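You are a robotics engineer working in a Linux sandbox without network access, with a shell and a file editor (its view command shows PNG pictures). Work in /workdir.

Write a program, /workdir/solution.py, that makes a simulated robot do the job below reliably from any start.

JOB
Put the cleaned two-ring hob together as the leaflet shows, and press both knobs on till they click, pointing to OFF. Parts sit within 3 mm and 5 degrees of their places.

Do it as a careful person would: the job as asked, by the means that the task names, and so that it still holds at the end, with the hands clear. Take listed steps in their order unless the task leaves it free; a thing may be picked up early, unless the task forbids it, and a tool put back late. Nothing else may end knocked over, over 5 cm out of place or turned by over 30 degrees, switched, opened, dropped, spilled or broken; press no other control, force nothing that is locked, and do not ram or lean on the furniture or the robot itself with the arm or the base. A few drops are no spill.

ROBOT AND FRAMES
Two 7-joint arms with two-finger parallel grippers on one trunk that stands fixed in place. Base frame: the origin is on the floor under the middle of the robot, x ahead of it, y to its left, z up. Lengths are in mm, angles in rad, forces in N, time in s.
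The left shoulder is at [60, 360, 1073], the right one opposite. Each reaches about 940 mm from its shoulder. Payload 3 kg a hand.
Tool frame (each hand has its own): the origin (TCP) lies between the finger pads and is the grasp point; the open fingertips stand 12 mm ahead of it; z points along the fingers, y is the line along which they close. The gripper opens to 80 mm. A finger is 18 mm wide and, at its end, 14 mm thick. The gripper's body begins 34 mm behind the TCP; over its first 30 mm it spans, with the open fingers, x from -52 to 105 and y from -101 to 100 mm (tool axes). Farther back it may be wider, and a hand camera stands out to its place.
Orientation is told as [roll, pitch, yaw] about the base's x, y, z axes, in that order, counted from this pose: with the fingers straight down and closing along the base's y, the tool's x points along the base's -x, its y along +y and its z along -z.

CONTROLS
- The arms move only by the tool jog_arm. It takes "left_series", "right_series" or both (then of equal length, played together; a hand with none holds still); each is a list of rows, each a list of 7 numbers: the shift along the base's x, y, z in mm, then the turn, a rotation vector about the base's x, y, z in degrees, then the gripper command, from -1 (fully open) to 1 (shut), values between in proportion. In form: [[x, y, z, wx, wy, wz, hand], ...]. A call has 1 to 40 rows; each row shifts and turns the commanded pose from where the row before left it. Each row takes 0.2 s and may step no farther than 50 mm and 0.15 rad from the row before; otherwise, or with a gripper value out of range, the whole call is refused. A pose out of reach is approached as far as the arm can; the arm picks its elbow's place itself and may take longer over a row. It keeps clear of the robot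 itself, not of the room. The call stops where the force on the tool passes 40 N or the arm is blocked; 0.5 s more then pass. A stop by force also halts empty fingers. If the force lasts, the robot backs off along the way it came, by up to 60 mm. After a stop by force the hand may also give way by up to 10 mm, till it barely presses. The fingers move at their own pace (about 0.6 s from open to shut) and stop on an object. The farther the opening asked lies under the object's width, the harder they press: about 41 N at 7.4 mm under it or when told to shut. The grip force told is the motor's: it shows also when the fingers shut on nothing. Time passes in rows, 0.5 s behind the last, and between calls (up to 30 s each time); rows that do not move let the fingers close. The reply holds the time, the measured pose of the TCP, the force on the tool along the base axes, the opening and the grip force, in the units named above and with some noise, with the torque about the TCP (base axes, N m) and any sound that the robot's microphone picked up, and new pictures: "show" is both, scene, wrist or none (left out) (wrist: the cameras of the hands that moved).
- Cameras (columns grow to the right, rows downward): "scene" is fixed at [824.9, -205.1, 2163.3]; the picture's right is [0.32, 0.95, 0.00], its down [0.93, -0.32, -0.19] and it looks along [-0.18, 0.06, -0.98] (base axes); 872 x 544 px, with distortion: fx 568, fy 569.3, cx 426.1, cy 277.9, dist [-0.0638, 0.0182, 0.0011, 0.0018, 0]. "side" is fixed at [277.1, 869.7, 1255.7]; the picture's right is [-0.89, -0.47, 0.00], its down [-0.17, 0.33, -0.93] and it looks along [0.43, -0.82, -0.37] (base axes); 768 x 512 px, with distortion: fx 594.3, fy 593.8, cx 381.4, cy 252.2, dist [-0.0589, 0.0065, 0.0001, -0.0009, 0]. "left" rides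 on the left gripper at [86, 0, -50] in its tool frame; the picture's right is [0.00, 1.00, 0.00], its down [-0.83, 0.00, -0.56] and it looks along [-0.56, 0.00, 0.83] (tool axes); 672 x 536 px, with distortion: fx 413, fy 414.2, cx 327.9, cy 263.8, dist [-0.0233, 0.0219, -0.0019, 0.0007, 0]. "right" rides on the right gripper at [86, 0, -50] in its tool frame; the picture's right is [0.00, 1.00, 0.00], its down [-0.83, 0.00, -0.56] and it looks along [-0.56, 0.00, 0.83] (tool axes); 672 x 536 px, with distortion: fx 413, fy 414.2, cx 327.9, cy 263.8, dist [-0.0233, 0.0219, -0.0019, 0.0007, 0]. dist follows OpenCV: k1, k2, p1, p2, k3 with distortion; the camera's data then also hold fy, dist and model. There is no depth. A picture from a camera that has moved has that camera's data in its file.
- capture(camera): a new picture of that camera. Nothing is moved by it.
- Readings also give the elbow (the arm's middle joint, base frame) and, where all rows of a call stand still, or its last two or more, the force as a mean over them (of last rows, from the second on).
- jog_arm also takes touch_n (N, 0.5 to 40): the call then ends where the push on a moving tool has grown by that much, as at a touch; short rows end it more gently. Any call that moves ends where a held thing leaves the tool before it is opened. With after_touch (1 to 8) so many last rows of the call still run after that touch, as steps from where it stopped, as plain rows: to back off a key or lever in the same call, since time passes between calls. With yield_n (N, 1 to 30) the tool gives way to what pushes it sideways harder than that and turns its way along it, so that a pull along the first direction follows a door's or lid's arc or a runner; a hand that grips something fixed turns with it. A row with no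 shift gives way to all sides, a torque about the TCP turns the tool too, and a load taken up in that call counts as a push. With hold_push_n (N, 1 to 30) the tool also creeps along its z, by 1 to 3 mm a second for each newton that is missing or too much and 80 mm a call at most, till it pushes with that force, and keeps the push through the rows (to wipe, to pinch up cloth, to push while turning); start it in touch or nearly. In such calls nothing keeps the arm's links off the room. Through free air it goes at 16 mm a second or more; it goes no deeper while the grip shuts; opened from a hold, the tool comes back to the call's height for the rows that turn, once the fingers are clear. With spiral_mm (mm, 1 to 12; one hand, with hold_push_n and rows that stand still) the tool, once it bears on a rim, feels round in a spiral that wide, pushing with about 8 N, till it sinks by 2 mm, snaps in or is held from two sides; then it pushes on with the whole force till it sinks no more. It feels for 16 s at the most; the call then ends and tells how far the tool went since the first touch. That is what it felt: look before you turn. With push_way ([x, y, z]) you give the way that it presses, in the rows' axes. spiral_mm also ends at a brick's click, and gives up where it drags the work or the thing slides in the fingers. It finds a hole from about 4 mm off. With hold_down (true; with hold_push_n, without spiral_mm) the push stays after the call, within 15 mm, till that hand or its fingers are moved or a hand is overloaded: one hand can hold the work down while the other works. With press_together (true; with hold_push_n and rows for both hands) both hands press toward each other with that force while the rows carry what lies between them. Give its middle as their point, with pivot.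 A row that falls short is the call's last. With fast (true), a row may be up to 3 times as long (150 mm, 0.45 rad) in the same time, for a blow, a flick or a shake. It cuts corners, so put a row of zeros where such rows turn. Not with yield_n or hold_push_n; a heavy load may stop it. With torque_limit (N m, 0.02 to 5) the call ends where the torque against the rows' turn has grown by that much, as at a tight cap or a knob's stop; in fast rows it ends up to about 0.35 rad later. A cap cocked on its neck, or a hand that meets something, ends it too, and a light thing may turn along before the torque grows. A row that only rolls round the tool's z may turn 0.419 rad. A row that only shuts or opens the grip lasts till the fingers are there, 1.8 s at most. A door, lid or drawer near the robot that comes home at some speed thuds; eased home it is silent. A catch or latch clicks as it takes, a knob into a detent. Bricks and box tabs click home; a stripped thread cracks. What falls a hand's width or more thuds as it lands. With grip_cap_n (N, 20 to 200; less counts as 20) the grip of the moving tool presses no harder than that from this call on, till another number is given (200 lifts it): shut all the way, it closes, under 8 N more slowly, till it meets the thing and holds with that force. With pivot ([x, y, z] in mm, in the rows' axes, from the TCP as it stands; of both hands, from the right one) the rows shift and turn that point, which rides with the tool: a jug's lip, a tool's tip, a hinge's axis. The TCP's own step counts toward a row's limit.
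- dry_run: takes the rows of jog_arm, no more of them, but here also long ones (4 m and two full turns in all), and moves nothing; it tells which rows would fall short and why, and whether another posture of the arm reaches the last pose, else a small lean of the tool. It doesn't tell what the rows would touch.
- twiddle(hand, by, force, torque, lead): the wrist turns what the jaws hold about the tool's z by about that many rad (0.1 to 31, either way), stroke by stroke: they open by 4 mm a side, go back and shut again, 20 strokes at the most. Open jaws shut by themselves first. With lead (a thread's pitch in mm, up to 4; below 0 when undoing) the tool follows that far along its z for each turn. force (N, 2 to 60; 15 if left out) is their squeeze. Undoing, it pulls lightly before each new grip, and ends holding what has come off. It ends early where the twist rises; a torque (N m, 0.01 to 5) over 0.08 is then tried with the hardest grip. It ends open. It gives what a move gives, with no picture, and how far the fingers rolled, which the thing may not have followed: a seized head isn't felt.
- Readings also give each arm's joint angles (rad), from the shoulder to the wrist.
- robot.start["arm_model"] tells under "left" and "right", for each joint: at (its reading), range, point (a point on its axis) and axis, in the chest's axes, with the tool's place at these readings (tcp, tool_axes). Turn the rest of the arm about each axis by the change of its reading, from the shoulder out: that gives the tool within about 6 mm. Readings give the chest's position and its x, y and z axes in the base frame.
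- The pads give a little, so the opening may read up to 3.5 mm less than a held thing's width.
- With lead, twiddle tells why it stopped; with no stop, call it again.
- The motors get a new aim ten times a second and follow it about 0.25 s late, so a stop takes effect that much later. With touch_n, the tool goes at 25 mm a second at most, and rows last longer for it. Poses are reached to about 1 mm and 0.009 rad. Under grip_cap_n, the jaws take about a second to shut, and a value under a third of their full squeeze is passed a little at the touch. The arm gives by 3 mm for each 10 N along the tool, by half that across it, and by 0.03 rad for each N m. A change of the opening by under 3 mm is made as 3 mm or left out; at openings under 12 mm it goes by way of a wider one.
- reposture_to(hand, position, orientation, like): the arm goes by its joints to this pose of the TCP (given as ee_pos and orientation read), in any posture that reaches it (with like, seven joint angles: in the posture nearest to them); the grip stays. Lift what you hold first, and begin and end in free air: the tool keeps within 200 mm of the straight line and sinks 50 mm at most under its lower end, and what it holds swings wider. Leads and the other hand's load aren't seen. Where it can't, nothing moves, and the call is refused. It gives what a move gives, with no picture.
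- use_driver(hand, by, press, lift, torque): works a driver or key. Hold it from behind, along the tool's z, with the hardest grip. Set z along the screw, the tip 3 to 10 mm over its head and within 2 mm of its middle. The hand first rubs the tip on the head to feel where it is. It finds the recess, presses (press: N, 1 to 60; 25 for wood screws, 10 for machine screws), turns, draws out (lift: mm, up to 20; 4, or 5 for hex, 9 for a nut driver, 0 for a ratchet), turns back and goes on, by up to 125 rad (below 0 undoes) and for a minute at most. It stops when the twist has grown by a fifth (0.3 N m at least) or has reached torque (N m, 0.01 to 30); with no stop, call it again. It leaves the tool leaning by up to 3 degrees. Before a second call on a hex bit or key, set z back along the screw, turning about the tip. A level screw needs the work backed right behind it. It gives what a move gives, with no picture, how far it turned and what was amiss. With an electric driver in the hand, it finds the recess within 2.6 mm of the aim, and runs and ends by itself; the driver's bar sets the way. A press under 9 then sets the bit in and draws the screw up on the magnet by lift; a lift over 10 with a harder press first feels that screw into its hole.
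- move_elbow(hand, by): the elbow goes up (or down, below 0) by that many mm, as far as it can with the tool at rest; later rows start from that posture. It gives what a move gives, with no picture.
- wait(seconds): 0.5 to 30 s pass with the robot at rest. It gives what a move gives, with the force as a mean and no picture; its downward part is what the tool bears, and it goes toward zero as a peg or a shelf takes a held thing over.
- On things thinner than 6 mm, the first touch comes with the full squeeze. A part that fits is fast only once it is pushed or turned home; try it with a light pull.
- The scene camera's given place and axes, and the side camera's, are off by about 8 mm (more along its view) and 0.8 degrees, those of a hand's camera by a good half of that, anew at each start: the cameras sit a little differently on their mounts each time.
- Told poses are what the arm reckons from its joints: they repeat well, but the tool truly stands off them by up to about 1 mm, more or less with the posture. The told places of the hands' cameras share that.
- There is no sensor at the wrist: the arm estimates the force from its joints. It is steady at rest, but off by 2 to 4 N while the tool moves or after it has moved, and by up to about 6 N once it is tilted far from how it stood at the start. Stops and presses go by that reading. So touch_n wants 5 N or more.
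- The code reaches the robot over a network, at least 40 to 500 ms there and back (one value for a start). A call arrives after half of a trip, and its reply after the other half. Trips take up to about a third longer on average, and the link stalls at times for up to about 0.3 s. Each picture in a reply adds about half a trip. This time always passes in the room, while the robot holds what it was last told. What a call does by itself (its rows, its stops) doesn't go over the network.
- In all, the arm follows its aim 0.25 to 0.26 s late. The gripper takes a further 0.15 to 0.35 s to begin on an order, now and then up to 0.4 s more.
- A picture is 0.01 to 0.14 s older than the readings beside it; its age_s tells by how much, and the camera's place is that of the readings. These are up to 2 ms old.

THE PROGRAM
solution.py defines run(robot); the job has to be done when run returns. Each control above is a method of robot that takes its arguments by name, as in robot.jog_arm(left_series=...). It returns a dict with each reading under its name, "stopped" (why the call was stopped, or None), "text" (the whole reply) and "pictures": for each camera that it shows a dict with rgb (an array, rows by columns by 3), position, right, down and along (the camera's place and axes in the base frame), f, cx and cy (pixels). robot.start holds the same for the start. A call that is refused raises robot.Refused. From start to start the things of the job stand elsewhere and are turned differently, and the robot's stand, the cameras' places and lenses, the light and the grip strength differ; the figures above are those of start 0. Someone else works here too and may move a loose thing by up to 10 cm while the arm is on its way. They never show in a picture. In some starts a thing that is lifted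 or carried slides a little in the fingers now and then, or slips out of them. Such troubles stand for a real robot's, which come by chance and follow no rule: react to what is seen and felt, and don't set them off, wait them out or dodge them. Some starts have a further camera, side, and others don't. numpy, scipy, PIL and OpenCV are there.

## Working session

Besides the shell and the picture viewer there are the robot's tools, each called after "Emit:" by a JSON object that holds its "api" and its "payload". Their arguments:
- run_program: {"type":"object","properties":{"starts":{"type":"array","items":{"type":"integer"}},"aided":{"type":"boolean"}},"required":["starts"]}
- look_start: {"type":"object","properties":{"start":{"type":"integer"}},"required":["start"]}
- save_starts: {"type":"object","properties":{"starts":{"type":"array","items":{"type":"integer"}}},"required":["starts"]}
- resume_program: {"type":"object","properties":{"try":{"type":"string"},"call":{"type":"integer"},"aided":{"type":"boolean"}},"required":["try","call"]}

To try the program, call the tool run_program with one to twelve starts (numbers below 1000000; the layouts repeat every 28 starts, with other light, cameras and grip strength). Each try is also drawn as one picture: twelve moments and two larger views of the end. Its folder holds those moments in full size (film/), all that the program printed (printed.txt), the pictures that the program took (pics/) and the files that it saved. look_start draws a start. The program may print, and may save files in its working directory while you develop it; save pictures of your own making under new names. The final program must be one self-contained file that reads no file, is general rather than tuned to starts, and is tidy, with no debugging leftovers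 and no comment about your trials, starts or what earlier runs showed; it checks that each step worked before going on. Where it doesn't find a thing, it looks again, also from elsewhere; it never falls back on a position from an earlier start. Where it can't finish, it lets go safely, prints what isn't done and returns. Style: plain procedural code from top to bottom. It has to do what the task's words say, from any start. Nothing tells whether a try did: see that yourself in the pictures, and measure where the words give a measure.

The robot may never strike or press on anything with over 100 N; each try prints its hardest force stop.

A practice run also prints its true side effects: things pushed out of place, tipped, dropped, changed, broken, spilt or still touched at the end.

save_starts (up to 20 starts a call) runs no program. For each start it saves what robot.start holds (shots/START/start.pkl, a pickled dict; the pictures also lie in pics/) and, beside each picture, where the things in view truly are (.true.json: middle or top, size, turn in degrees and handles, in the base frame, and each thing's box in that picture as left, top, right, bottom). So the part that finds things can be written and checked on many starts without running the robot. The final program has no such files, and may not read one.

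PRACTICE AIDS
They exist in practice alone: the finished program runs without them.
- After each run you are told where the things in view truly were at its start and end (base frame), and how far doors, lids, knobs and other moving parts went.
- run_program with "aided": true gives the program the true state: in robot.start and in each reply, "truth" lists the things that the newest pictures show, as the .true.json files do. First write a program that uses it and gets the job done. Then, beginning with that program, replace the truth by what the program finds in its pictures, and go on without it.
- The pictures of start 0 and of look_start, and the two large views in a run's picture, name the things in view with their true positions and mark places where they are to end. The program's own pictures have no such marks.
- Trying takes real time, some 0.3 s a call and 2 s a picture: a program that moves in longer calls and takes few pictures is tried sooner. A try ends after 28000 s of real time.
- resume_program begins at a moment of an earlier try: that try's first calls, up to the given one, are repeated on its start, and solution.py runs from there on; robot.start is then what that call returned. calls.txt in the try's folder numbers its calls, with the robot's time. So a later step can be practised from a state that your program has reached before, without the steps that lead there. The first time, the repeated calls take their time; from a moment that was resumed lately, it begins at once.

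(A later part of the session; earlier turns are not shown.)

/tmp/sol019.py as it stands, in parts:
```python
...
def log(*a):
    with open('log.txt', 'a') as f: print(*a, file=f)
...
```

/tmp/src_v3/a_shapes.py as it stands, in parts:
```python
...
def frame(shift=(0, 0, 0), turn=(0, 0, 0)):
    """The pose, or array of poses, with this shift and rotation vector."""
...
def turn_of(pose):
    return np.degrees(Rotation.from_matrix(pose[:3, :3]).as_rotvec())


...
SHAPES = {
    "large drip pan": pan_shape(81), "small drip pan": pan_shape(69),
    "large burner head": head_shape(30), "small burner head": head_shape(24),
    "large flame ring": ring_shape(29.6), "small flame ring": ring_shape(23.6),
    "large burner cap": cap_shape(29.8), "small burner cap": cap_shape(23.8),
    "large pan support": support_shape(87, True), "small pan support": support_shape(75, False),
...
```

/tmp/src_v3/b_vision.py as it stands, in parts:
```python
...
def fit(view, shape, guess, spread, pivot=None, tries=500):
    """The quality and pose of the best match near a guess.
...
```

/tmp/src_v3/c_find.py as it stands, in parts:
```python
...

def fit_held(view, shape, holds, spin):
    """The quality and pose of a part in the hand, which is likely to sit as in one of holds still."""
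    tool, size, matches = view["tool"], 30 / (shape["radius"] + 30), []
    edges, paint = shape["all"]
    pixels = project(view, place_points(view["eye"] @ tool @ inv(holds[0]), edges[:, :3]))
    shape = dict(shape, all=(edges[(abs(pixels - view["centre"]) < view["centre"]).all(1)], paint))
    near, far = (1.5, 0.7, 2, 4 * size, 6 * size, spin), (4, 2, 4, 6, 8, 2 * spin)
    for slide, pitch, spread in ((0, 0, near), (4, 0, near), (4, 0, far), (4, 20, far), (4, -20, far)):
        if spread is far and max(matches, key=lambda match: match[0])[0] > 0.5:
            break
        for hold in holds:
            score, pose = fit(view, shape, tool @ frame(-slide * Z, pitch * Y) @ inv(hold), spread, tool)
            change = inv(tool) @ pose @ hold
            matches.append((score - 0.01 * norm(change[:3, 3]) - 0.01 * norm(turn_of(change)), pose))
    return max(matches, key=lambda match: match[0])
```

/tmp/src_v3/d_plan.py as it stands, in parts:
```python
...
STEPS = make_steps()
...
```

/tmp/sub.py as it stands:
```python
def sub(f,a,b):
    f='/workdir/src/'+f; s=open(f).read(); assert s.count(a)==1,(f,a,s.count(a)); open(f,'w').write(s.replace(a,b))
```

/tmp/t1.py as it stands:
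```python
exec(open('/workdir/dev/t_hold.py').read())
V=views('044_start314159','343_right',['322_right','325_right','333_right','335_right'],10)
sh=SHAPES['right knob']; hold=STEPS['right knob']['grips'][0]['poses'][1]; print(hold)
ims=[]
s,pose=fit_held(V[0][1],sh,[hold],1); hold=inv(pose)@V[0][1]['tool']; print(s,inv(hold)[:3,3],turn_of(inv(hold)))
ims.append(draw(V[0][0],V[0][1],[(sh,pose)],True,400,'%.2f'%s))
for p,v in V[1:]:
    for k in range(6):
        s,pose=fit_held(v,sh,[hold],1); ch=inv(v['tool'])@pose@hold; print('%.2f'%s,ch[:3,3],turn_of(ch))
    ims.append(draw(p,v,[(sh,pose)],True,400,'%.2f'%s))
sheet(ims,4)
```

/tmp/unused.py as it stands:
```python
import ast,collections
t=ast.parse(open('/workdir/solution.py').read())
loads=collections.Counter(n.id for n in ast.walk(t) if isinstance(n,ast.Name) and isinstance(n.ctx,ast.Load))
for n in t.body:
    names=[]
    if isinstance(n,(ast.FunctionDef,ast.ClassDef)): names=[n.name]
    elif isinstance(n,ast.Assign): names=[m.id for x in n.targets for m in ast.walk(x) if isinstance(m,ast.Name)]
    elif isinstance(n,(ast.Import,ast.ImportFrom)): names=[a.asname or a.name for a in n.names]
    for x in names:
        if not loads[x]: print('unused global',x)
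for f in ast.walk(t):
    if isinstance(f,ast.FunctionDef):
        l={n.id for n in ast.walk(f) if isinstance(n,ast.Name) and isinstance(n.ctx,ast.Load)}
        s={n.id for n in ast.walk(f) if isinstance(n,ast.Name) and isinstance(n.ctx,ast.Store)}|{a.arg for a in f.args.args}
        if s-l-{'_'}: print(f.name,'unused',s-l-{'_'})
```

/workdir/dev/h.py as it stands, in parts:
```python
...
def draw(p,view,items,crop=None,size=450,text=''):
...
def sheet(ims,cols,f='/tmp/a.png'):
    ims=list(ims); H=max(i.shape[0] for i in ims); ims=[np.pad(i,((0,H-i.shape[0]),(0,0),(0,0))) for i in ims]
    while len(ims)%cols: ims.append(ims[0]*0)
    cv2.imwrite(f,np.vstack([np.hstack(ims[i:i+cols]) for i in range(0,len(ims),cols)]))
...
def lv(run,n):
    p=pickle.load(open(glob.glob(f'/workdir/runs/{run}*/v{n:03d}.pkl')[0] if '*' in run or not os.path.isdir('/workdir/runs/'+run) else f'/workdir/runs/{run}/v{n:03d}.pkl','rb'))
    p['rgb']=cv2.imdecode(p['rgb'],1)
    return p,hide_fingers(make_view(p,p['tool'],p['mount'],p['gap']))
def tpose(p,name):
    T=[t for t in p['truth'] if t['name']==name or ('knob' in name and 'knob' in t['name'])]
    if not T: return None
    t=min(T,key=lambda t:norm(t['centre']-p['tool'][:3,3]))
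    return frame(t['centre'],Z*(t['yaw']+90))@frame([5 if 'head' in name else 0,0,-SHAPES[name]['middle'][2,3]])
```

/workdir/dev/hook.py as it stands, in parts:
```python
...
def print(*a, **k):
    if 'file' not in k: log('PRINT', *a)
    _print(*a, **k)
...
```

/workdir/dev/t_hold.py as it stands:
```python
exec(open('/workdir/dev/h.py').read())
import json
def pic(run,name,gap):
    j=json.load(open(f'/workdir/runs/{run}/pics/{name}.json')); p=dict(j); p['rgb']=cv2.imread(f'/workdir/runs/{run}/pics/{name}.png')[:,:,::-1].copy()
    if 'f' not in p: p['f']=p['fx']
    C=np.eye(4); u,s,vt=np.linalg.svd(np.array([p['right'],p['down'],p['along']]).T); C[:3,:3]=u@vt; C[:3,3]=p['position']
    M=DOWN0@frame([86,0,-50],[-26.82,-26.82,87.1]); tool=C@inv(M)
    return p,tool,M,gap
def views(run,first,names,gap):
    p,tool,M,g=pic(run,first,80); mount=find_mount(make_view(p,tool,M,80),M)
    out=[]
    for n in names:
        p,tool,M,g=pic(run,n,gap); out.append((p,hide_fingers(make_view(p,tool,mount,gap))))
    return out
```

View /tmp/a.png

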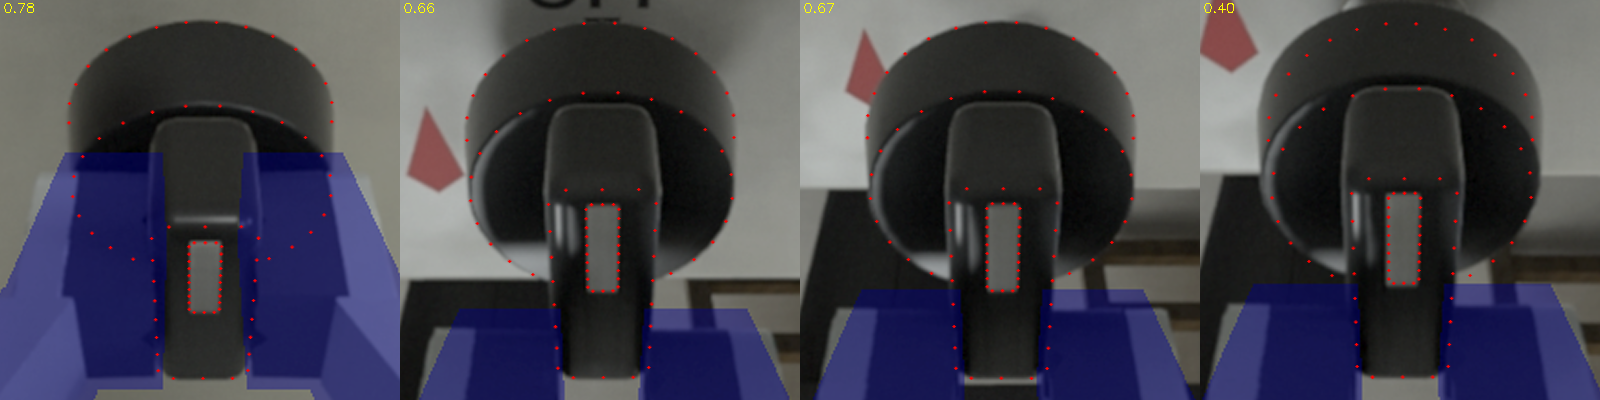

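```bash
cd /workdir && export OMP_NUM_THREADS=1 && cat > /tmp/e6.py <<'EOF'
exec(open('/tmp/sub.py').read())
sub('c_find.py','''    for slide, pitch, spread in ((0, 0, near), (4, 0, near), (4, 0, far), (4, 20, far), (4, -20, far)):
        if spread is far and max(matches, key=lambda match: match[0])[0] > 0.5:
            break
        for hold in holds:
            score, pose = fit(view, shape, tool @ frame(-slide * Z, pitch * Y) @ inv(hold), spread, tool)
''','''    for x, z, pitch, spread in ((0, 0, 0, near), (0, -4, 0, near), (0, -4, 0, far), (0, -4, 20, far),
                                (0, -4, -20, far), (-11, -10, 0, far), (11, -10, 0, far)):
        if spread is far and max(matches, key=lambda match: match[0])[0] > 0.5:
            break
        for hold in holds:
            score, pose = fit(view, shape, tool @ frame((x, 0, z), pitch * Y) @ inv(hold), spread, tool)
''')
EOF
cat /tmp/sub.py; python3 /tmp/e6.py; python3 /tmp/t1.py | tail -18; cat dev/hook.py
```

```text
def sub(f,a,b):
    f='/workdir/src/'+f; s=open(f).read(); assert s.count(a)==1,(f,a,s.count(a)); open(f,'w').write(s.replace(a,b))
0.66 [-14.4    0.02 -12.37] [0.24 0.12 0.68]
0.66 [-14.41   0.02 -12.37] [0.24 0.14 0.66]
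0.66 [-14.4    0.02 -12.37] [0.23 0.13 0.66]
0.66 [-14.42   0.02 -12.36] [0.25 0.11 0.66]
0.66 [-14.41   0.02 -12.37] [0.24 0.12 0.68]
0.66 [-14.4    0.02 -12.37] [0.24 0.14 0.67]
0.68 [-14.34   0.04  -9.75] [ 0.42 -0.97  0.17]
0.68 [-14.35   0.02  -9.74] [ 0.42 -0.96  0.1 ]
0.68 [-14.38   0.03  -9.72] [ 0.4  -0.99  0.13]
0.67 [-14.38   0.02  -9.71] [ 0.41 -0.98  0.11]
0.68 [-14.33   0.04  -9.76] [ 0.42 -0.97  0.16]
0.54 [-13.52  -0.02  -9.59] [ 0.32  2.35 -0.03]
0.70 [-14.3    0.06  -9.78] [ 0.35 -0.99  0.3 ]
0.70 [-14.31   0.05  -9.77] [ 0.34 -1.    0.28]
0.70 [-14.31   0.06  -9.77] [ 0.36 -0.99  0.28]
0.55 [-13.28   0.12 -11.52] [ 1.44 -1.39  0.12]
0.70 [-14.29   0.06  -9.79] [ 0.36 -0.98  0.28]
0.70 [-14.31   0.05  -9.77] [ 0.36 -0.98  0.26]


# ================= dev hook
import pickle, time
np.set_printoptions(precision=1, suppress=True, linewidth=220)
DEV = {'n': 0, 'job': None, 'pic': None, 'truth': None, 'calls': 0}
def log(*a):
    with open('log.txt', 'a') as f: print(*a, file=f)
def ptxt(p):
    return '(%.1f,%.1f,%.1f y%.1f t%.1f)' % (*p[:3, 3], yaw_of(p), tilt_of(p))
def truth_txt(name, pose):
    T = [t for t in DEV['truth'] or [] if t['name'] == name or ('knob' in name and 'knob' in t['name'])]
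    if not T: return ''
    c = (pose @ frame((-5 if 'head' in name else 0, 0, SHAPES[name]['middle'][2, 3])))[:3, 3]
    t = min(T, key=lambda t: norm(t['centre'] - c))
    return ' ERR %s dyaw %.0f ttilt %s' % (c - t['centre'], wrap(yaw_of(pose) - t['yaw'] - 90, SHAPES[name]['period']) if SHAPES[name]['period'] else 0, t['tilt'])
def save_overlay(view, items, text):
    p = view['pic']
    lens = np.array([[p["f"], 0, p["cx"]], [0, p["fy"], p["cy"]], [0, 0, 1]])
    im = cv2.undistort(p['rgb'], lens, np.array(p['dist']))[:, :, ::-1]; im = (255 * (im / 255.) ** .7).astype(np.uint8)
    for sh, pose in items:
        for u in project(view, place_points(view['eye'] @ pose, in_sight(sh,view['eye']@pose)[0][:, :3])):
            if abs(u).max() < 2000: cv2.circle(im, (int(u[0] * 8), int(u[1] * 8)), 7, (0, 0, 255), -1, cv2.LINE_AA, 3)
    cv2.putText(im, text, (3, 530), 0, .6, (0, 255, 255), 2)
    cv2.imwrite('o%03d.jpg' % view['n'], im)
class Proxy:
    def __init__(self, robot):
        self.r = robot; self.start = robot.start; self.Refused = robot.Refused
    def capture(self, **k):
        d = self.r.capture(**k); DEV['calls'] += 1
        DEV['pic'] = d['pictures'][k['camera']]; DEV['truth'] = d.get('truth'); DEV['hand'] = k['camera']
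        return d
    def jog_arm(self, **k):
        d = self.r.jog_arm(**k); DEV['calls'] += 1
        h = 'left' if 'left_series' in k else 'right'
        with open('joints.txt', 'a') as f: _print(DEV['calls'], int(h == 'left'), *d[h + '_ee_pos'], *d[h + '_orientation'], *d[h + '_joint angles'], *d[h + '_elbow'], file=f)
        opts = {a: b for a, b in k.items() if 'series' not in a}
        extra = [l for l in d['text'].splitlines() if l.startswith('heard')]
        if d['stopped'] or opts or extra:
            log('      #%d' % DEV['calls'], h[0], opts, np.array(d[h + '_ee_pos']), 'F', d[h + '_wrist_force'], 'gap', d[h + '_finger_gap'], (d['stopped'] or '')[:110], extra)
        return d
    def __getattr__(self, name):
        f = getattr(self.r, name)
        def g(**k):
            DEV['calls'] += 1; d = f(**k); log('      #%d' % DEV['calls'], name, k, d['stopped']); return d
        return g
def wrap_fn(name):
    def deco(f):
        orig = globals()[name]
        globals()[name] = lambda *a, **k: f(orig, *a, **k)
    return deco
@wrap_fn('snapshot')
def _(orig, job, hand):
    v = orig(job, hand); DEV['n'] += 1; DEV['job'] = job
    v['pic'] = DEV['pic']; v['n'] = DEV['n']; DEV['view'] = v
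    p = dict(DEV['pic']); p['rgb'] = cv2.imencode('.png', p['rgb'])[1]
    p.update(tool=v['tool'], gap=v['gap'], mount=job.mounts[hand], hand=hand, truth=DEV['truth'], hobs=dict(job.hobs), poses=dict(job.poses),
             held=job.held and (job.held[0], job.held[1], job.held[3]), seated=list(job.seated), call=DEV['calls'])
    pickle.dump(p, open('v%03d.pkl' % v['n'], 'wb'))
    return v
@wrap_fn('calibrate_hand')
def _(orig, job, hand):
    n0 = DEV['n']; m0 = job.mounts[hand]
    orig(job, hand)
    d = inv(m0) @ job.mounts[hand]
    log('calibrated', hand, 'hob', ptxt(job.hobs[hand]), 'mount change', d[:3, 3], turn_of(d), 'pics', n0 + 1, DEV['n'])
@wrap_fn('survey')
def _(orig, job):
    n0 = DEV['n']; t0 = time.process_time()
    try: orig(job)
    finally:
        log('  survey pics', n0 + 1, DEV['n'], 'cpu %.0f' % (time.process_time() - t0))
        for n in job.poses: log('     ', n, ptxt(job.poses[n]))
@wrap_fn('find_again')
def _(orig, job, name):
    n0 = DEV['n']; t0 = time.process_time(); log('  find_again', name, name in job.poses and ptxt(job.poses[name]))
    try: orig(job, name)
    finally: log('  found', name in job.poses and ptxt(job.poses[name]), 'pics', n0 + 1, DEV['n'], 'cpu %.0f' % (time.process_time() - t0))
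@wrap_fn('hand_over')
def _(orig, job):
    log('  HAND OVER', job.held[0], 'call', DEV['calls'])
    return orig(job)
@wrap_fn('move_aside')
def _(orig, job, name):
    log('PRINT : ASIDE', name)
    return orig(job, name)
@wrap_fn('plan_put')
def _(orig, job, to_seat):
    r = orig(job, to_seat)
    if not r[1]: log('   put plan: set down', ptxt(r[0]), 'hand', ptxt(r[0] @ job.held[3]))
    return r
def name_of(shape): return [n for n in SHAPES if SHAPES[n] is shape][0]
@wrap_fn('fit_lying')
def _(orig, view, shape, guess, *a, **k):
    s, p = orig(view, shape, guess, *a, **k)
    log('   look v%d q%.2f' % (view['n'], s), ptxt(p), 'moved', (p - guess)[:3, 3], truth_txt(name_of(shape), p))
    save_overlay(view, [(shape, p)], 'v%d look %s %.2f' % (view['n'], name_of(shape), s))
    return s, p
@wrap_fn('measure_hold')
def _(orig, job, *a, **k):
    hand, name, grips, hold = job.held
    try: return orig(job, *a, **k)
    finally:
        v = DEV['view']; p = job.poses[name]; s = quality(v, SHAPES[name], p); d = inv(v['tool'] @ inv(hold)) @ p
        log('   hold v%d q%.2f gap %.1f' % (v['n'], s, v['gap']), ptxt(p), 'change', d[:3, 3], turn_of(d), truth_txt(name, p))
        save_overlay(v, [(SHAPES[name], p)], 'v%d hold %s %.2f' % (v['n'], name, s))
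@wrap_fn('plan_pick')
def _(orig, job, name, *a, **k):
    r = orig(job, name, *a, **k)
    log('   pick plan', r and (r[0], ptxt(r[1]), r[2]['width'], r[2]['use'], 'reach %.0f' % stretch(r[0], r[1])))
    return r
@wrap_fn('lower_into')
def _(orig, job, hand, target, *a, **k):
    r = orig(job, hand, target, *a, **k)
    log('   lowered to', ptxt(target), 'miss', (hand_pose(job, hand) - target)[:3, 3], 'reach %.0f' % stretch(hand, target))
    return r
@wrap_fn('check_seat')
def _(orig, job, name, *a, **k):
    r = orig(job, name, *a, **k)
    log('   seat', r, ptxt(inv(job.hobs[DEV['hand']] @ STEPS[name]['seat']) @ job.poses[name]))
    return r
@wrap_fn('install')
def _(orig, job, name, *a, **k):
    log('==', name, 'call', DEV['calls'], 't', job.reply['time'], 'cpu %.0f' % time.process_time())
    pickle.dump({k_: v for k_, v in vars(job).items() if k_ not in ('robot', 'reply')}, open('job%04d.pkl' % DEV['calls'], 'wb'))
    return orig(job, name, *a, **k)
@wrap_fn('jog')
def _(orig, job, hand, poses, *a, **k):
    r = orig(job, hand, poses, *a, **k)
    if not r and not k.get('touch_n') and not k.get('hold_push_n'):
        log('      SHORT #%d' % DEV['calls'], hand, 'goal', ptxt(poses[-1]), 'now', ptxt(hand_pose(job, hand)), 'q', job.reply[hand + '_joint angles'], 'elbow', job.reply[hand + '_elbow'],
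            'reach %.0f' % max(stretch(hand, p) for p in poses), [l for l in job.reply['text'].splitlines() if not l.startswith(('left_', 'right_', 'time', 'chest', 'truth'))][:4])
    return r
_print = print
def print(*a, **k):
    if 'file' not in k: log('PRINT', *a)
    _print(*a, **k)
@wrap_fn('run')
def _(orig, robot):
    orig(Proxy(robot))
    T = robot.capture(camera='scene').get('truth')
    if T:
        hy = round((DEV['job'].hobs['right'][1, 3] + 80) / 50) * 50 - 80; bad = []
        for name in STEPS:
            c = (frame((729, hy, 898)) @ STEPS[name]['seat'] @ frame((-5 * ('head' in name), 0, SHAPES[name]['middle'][2, 3])))[:3, 3]
            ts = [t for t in T if t['name'] == name or ('knob' in name and 'knob' in t['name'])]
            if not ts: bad.append(name + ' unseen'); continue
            t = min(ts, key=lambda t: norm(t['centre'] - c)); e = t['centre'] - c; P = SHAPES[name]['period']
            dy = wrap(t['yaw'] + 90, P) if P else 0
            if norm(e) > 2.3 or t['tilt'] > 1.5 or abs(dy) > 3: bad.append('%s %s yaw %.0f tilt %s' % (name, e, dy, t['tilt']))
        log('VERDICT', bad or 'ok')
    log('end call', DEV['calls'], 'cpu %.0f' % time.process_time())
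```

```bash
cd /workdir && export OMP_NUM_THREADS=1 && cat > /tmp/t2.py <<'EOF'
exec(open('/workdir/dev/t_hold.py').read())
V=views('042_start1133','224_left',['206_left','208_left','215_left','217_left'],58)
sh=SHAPES['large burner cap']; hold=STEPS['large burner cap']['grips'][0]['poses'][0]
ims=[]
for p,v in V:
    for k in range(4):
        s,pose=fit_held(v,sh,[hold],1); ch=inv(v['tool'])@pose; print('%.2f'%s,ch[:3,3],turn_of(ch))
    hold=inv(pose)@v['tool']; print(v['tool'][:3,3],turn_of(v['tool']))
    ims.append(draw(p,v,[(sh,pose)],True,400,'%.2f'%s))
sheet(ims,4)
EOF
rm -f /tmp/a.png; python3 /tmp/t2.py
```

```text
0.87 [  0.25   0.28 -18.52] [-0.02 -0.6  -0.  ]
0.87 [  0.25   0.28 -18.51] [-0.02 -0.6  -0.  ]
0.87 [  0.26   0.28 -18.52] [-0.03 -0.61 -0.  ]
0.87 [  0.32   0.28 -18.56] [-0.02 -0.65 -0.  ]
[786.91 453.6  866.35] [-0.04  0.1  -0.04]
0.77 [  0.4    0.42 -18.61] [ 0.21 -0.91 -0.  ]
0.77 [  0.42   0.4  -18.63] [ 0.22 -0.94 -0.  ]
0.76 [  0.37   0.41 -18.59] [ 0.22 -0.91 -0.  ]
0.77 [  0.41   0.4  -18.62] [ 0.21 -0.94 -0.  ]
[729.32  48.4  970.26] [-0.04  0.1  -0.04]
0.75 [ -0.13   0.37 -21.07] [ 0.37 -0.57 -0.  ]
0.76 [ -0.19   0.37 -21.03] [ 0.37 -0.53 -0.  ]
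0.76 [ -0.18   0.37 -21.03] [ 0.38 -0.53 -0.  ]
0.76 [ -0.19   0.37 -21.03] [ 0.38 -0.53 -0.  ]
[728.58  45.88 978.47] [-0.19  0.02 -0.31]
0.84 [ -0.21   0.4  -21.04] [ 0.44 -0.7  -0.  ]
0.84 [ -0.2    0.4  -21.04] [ 0.44 -0.7  -0.  ]
0.84 [ -0.15   0.4  -21.09] [ 0.44 -0.77 -0.  ]
0.84 [ -0.14   0.4  -21.09] [ 0.43 -0.77 -0.  ]
[729.23  48.25 970.87] [-0.51  0.42  0.2 ]
```

View /tmp/a.png

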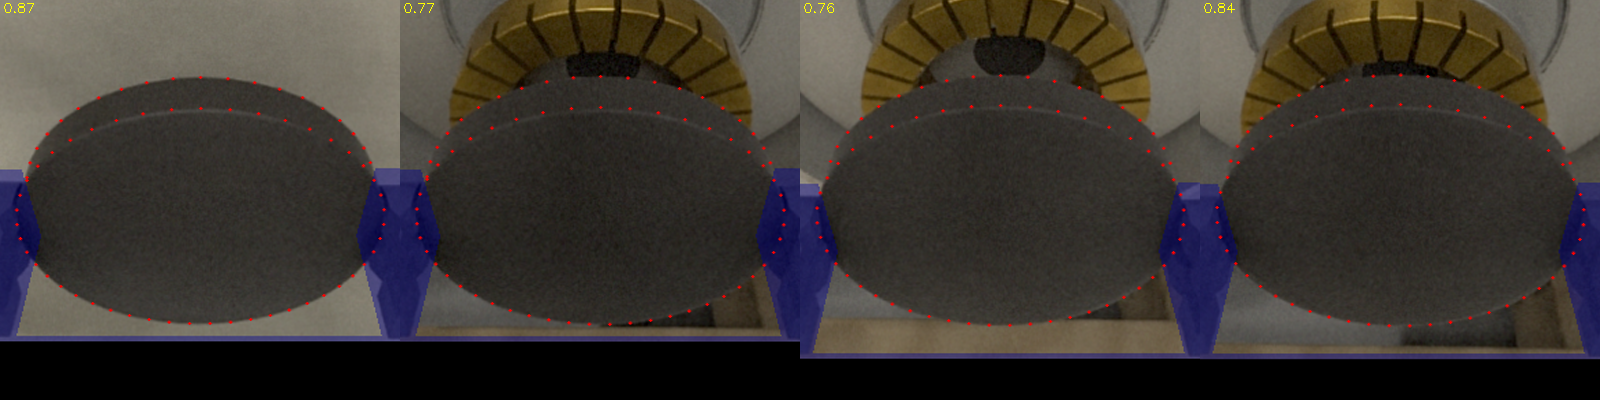

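```bash
cd /workdir && export OMP_NUM_THREADS=1 && cat > /tmp/t3.py <<'EOF'
exec(open('/workdir/dev/h.py').read())
import re
new=fit_held
ns=dict(globals()); s=open('/tmp/src_v3/c_find.py').read(); exec(s[s.index('def fit_held'):],ns); old=ns['fit_held']
cases=[];tot=0
for f in sorted(glob.glob('/workdir/runs/0[2-4]*/log.txt')):
    for l in open(f):
        m=re.match(r'\s+hold v(\d+) q([\d.]+)',l)
        if m:
            tot+=1
            if float(m[2])<0.6: cases.append((f.split('/')[-2],int(m[1]),float(m[2])))
print(tot,len(cases))
for run,n,q in cases[int(sys.argv[1])::2]:
    if not os.path.exists(f'/workdir/runs/{run}/v{n:03d}.pkl'): continue
    p,v=lv(run,n)
    if not p['held']: continue
    _,name,hold=p['held']; sh=SHAPES[name]; spin=4 if 'head' in name else 1
    a=old(v,sh,[hold],spin); b=new(v,sh,[hold],spin)
    d=norm(((a[1]-b[1])@sh['middle'])[:3,3])
    t=tpose(p,name) if p['truth'] else None
    e=lambda P: -1 if t is None else norm(((P-t)@sh['middle'])[:3,3])
    if d>1.5: print(run,n,name,'q%.2f old %.2f (err %.1f) new %.2f (err %.1f) diff %.1f, moved %s'%(q,a[0],e(a[1]),b[0],e(b[1]),d,(inv(v['tool'])@b[1]@hold)[:3,3]))
EOF
(timeout 560 python3 /tmp/t3.py 0 > /tmp/r0.txt 2>&1 & timeout 560 python3 /tmp/t3.py 1 > /tmp/r1.txt 2>&1; wait); cat /tmp/r0.txt /tmp/r1.txt
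```

```text
1453 171
023_start68 81 left knob q0.53 old 0.37 (err 3.7) new 0.36 (err 2.6) diff 5.9, moved [-1.68  0.08  1.75]
023_start87 18 large drip pan q0.58 old 0.67 (err 0.9) new 0.68 (err 1.2) diff 1.5, moved [-0.52 -0.14  0.31]
025_start1016 21 large drip pan q0.59 old 0.66 (err 0.7) new 0.65 (err 1.8) diff 2.4, moved [-0.39  0.08  0.42]
025_start1016 85 left knob q0.58 old 0.69 (err 2.4) new 0.66 (err 0.6) diff 2.1, moved [ 0.38 -0.08 -0.14]
030_start90 69 left knob q0.59 old 0.69 (err 3.5) new 0.69 (err 1.6) diff 2.6, moved [-0.33  0.28  0.86]
035_start1016 1 left knob q0.47 old 0.50 (err 1.3) new 0.64 (err 2.1) diff 2.3, moved [-2.34 -0.77  0.85]
1453 171
021_start40 18 left knob q0.57 old 0.70 (err 2.3) new 0.55 (err 2.6) diff 3.7, moved [ 1.93 -2.9  -0.71]
035_start1016 2 left knob q0.54 old 0.50 (err 5.4) new 0.57 (err 3.3) diff 4.5, moved [-1.05  1.88  0.94]
```

```bash
cd /workdir && cat src/[a-e]_*.py > solution.py && python3 /tmp/unused.py; awk 'length>120' solution.py | wc -l; python3 -c "import ast;ast.parse(open('solution.py').read())" && cp solution.py keep/clean_v4.py; diff keep/clean_v3.py solution.py
```

```text
unused global run
0
595c595,596
<     for slide, pitch, spread in ((0, 0, near), (4, 0, near), (4, 0, far), (4, 20, far), (4, -20, far)):
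---
>     for x, z, pitch, spread in ((0, 0, 0, near), (0, -4, 0, near), (0, -4, 0, far), (0, -4, 20, far),
>                                 (0, -4, -20, far), (-11, -10, 0, far), (11, -10, 0, far)):
599c600
<             score, pose = fit(view, shape, tool @ frame(-slide * Z, pitch * Y) @ inv(hold), spread, tool)
---
>             score, pose = fit(view, shape, tool @ frame((x, 0, z), pitch * Y) @ inv(hold), spread, tool)
```

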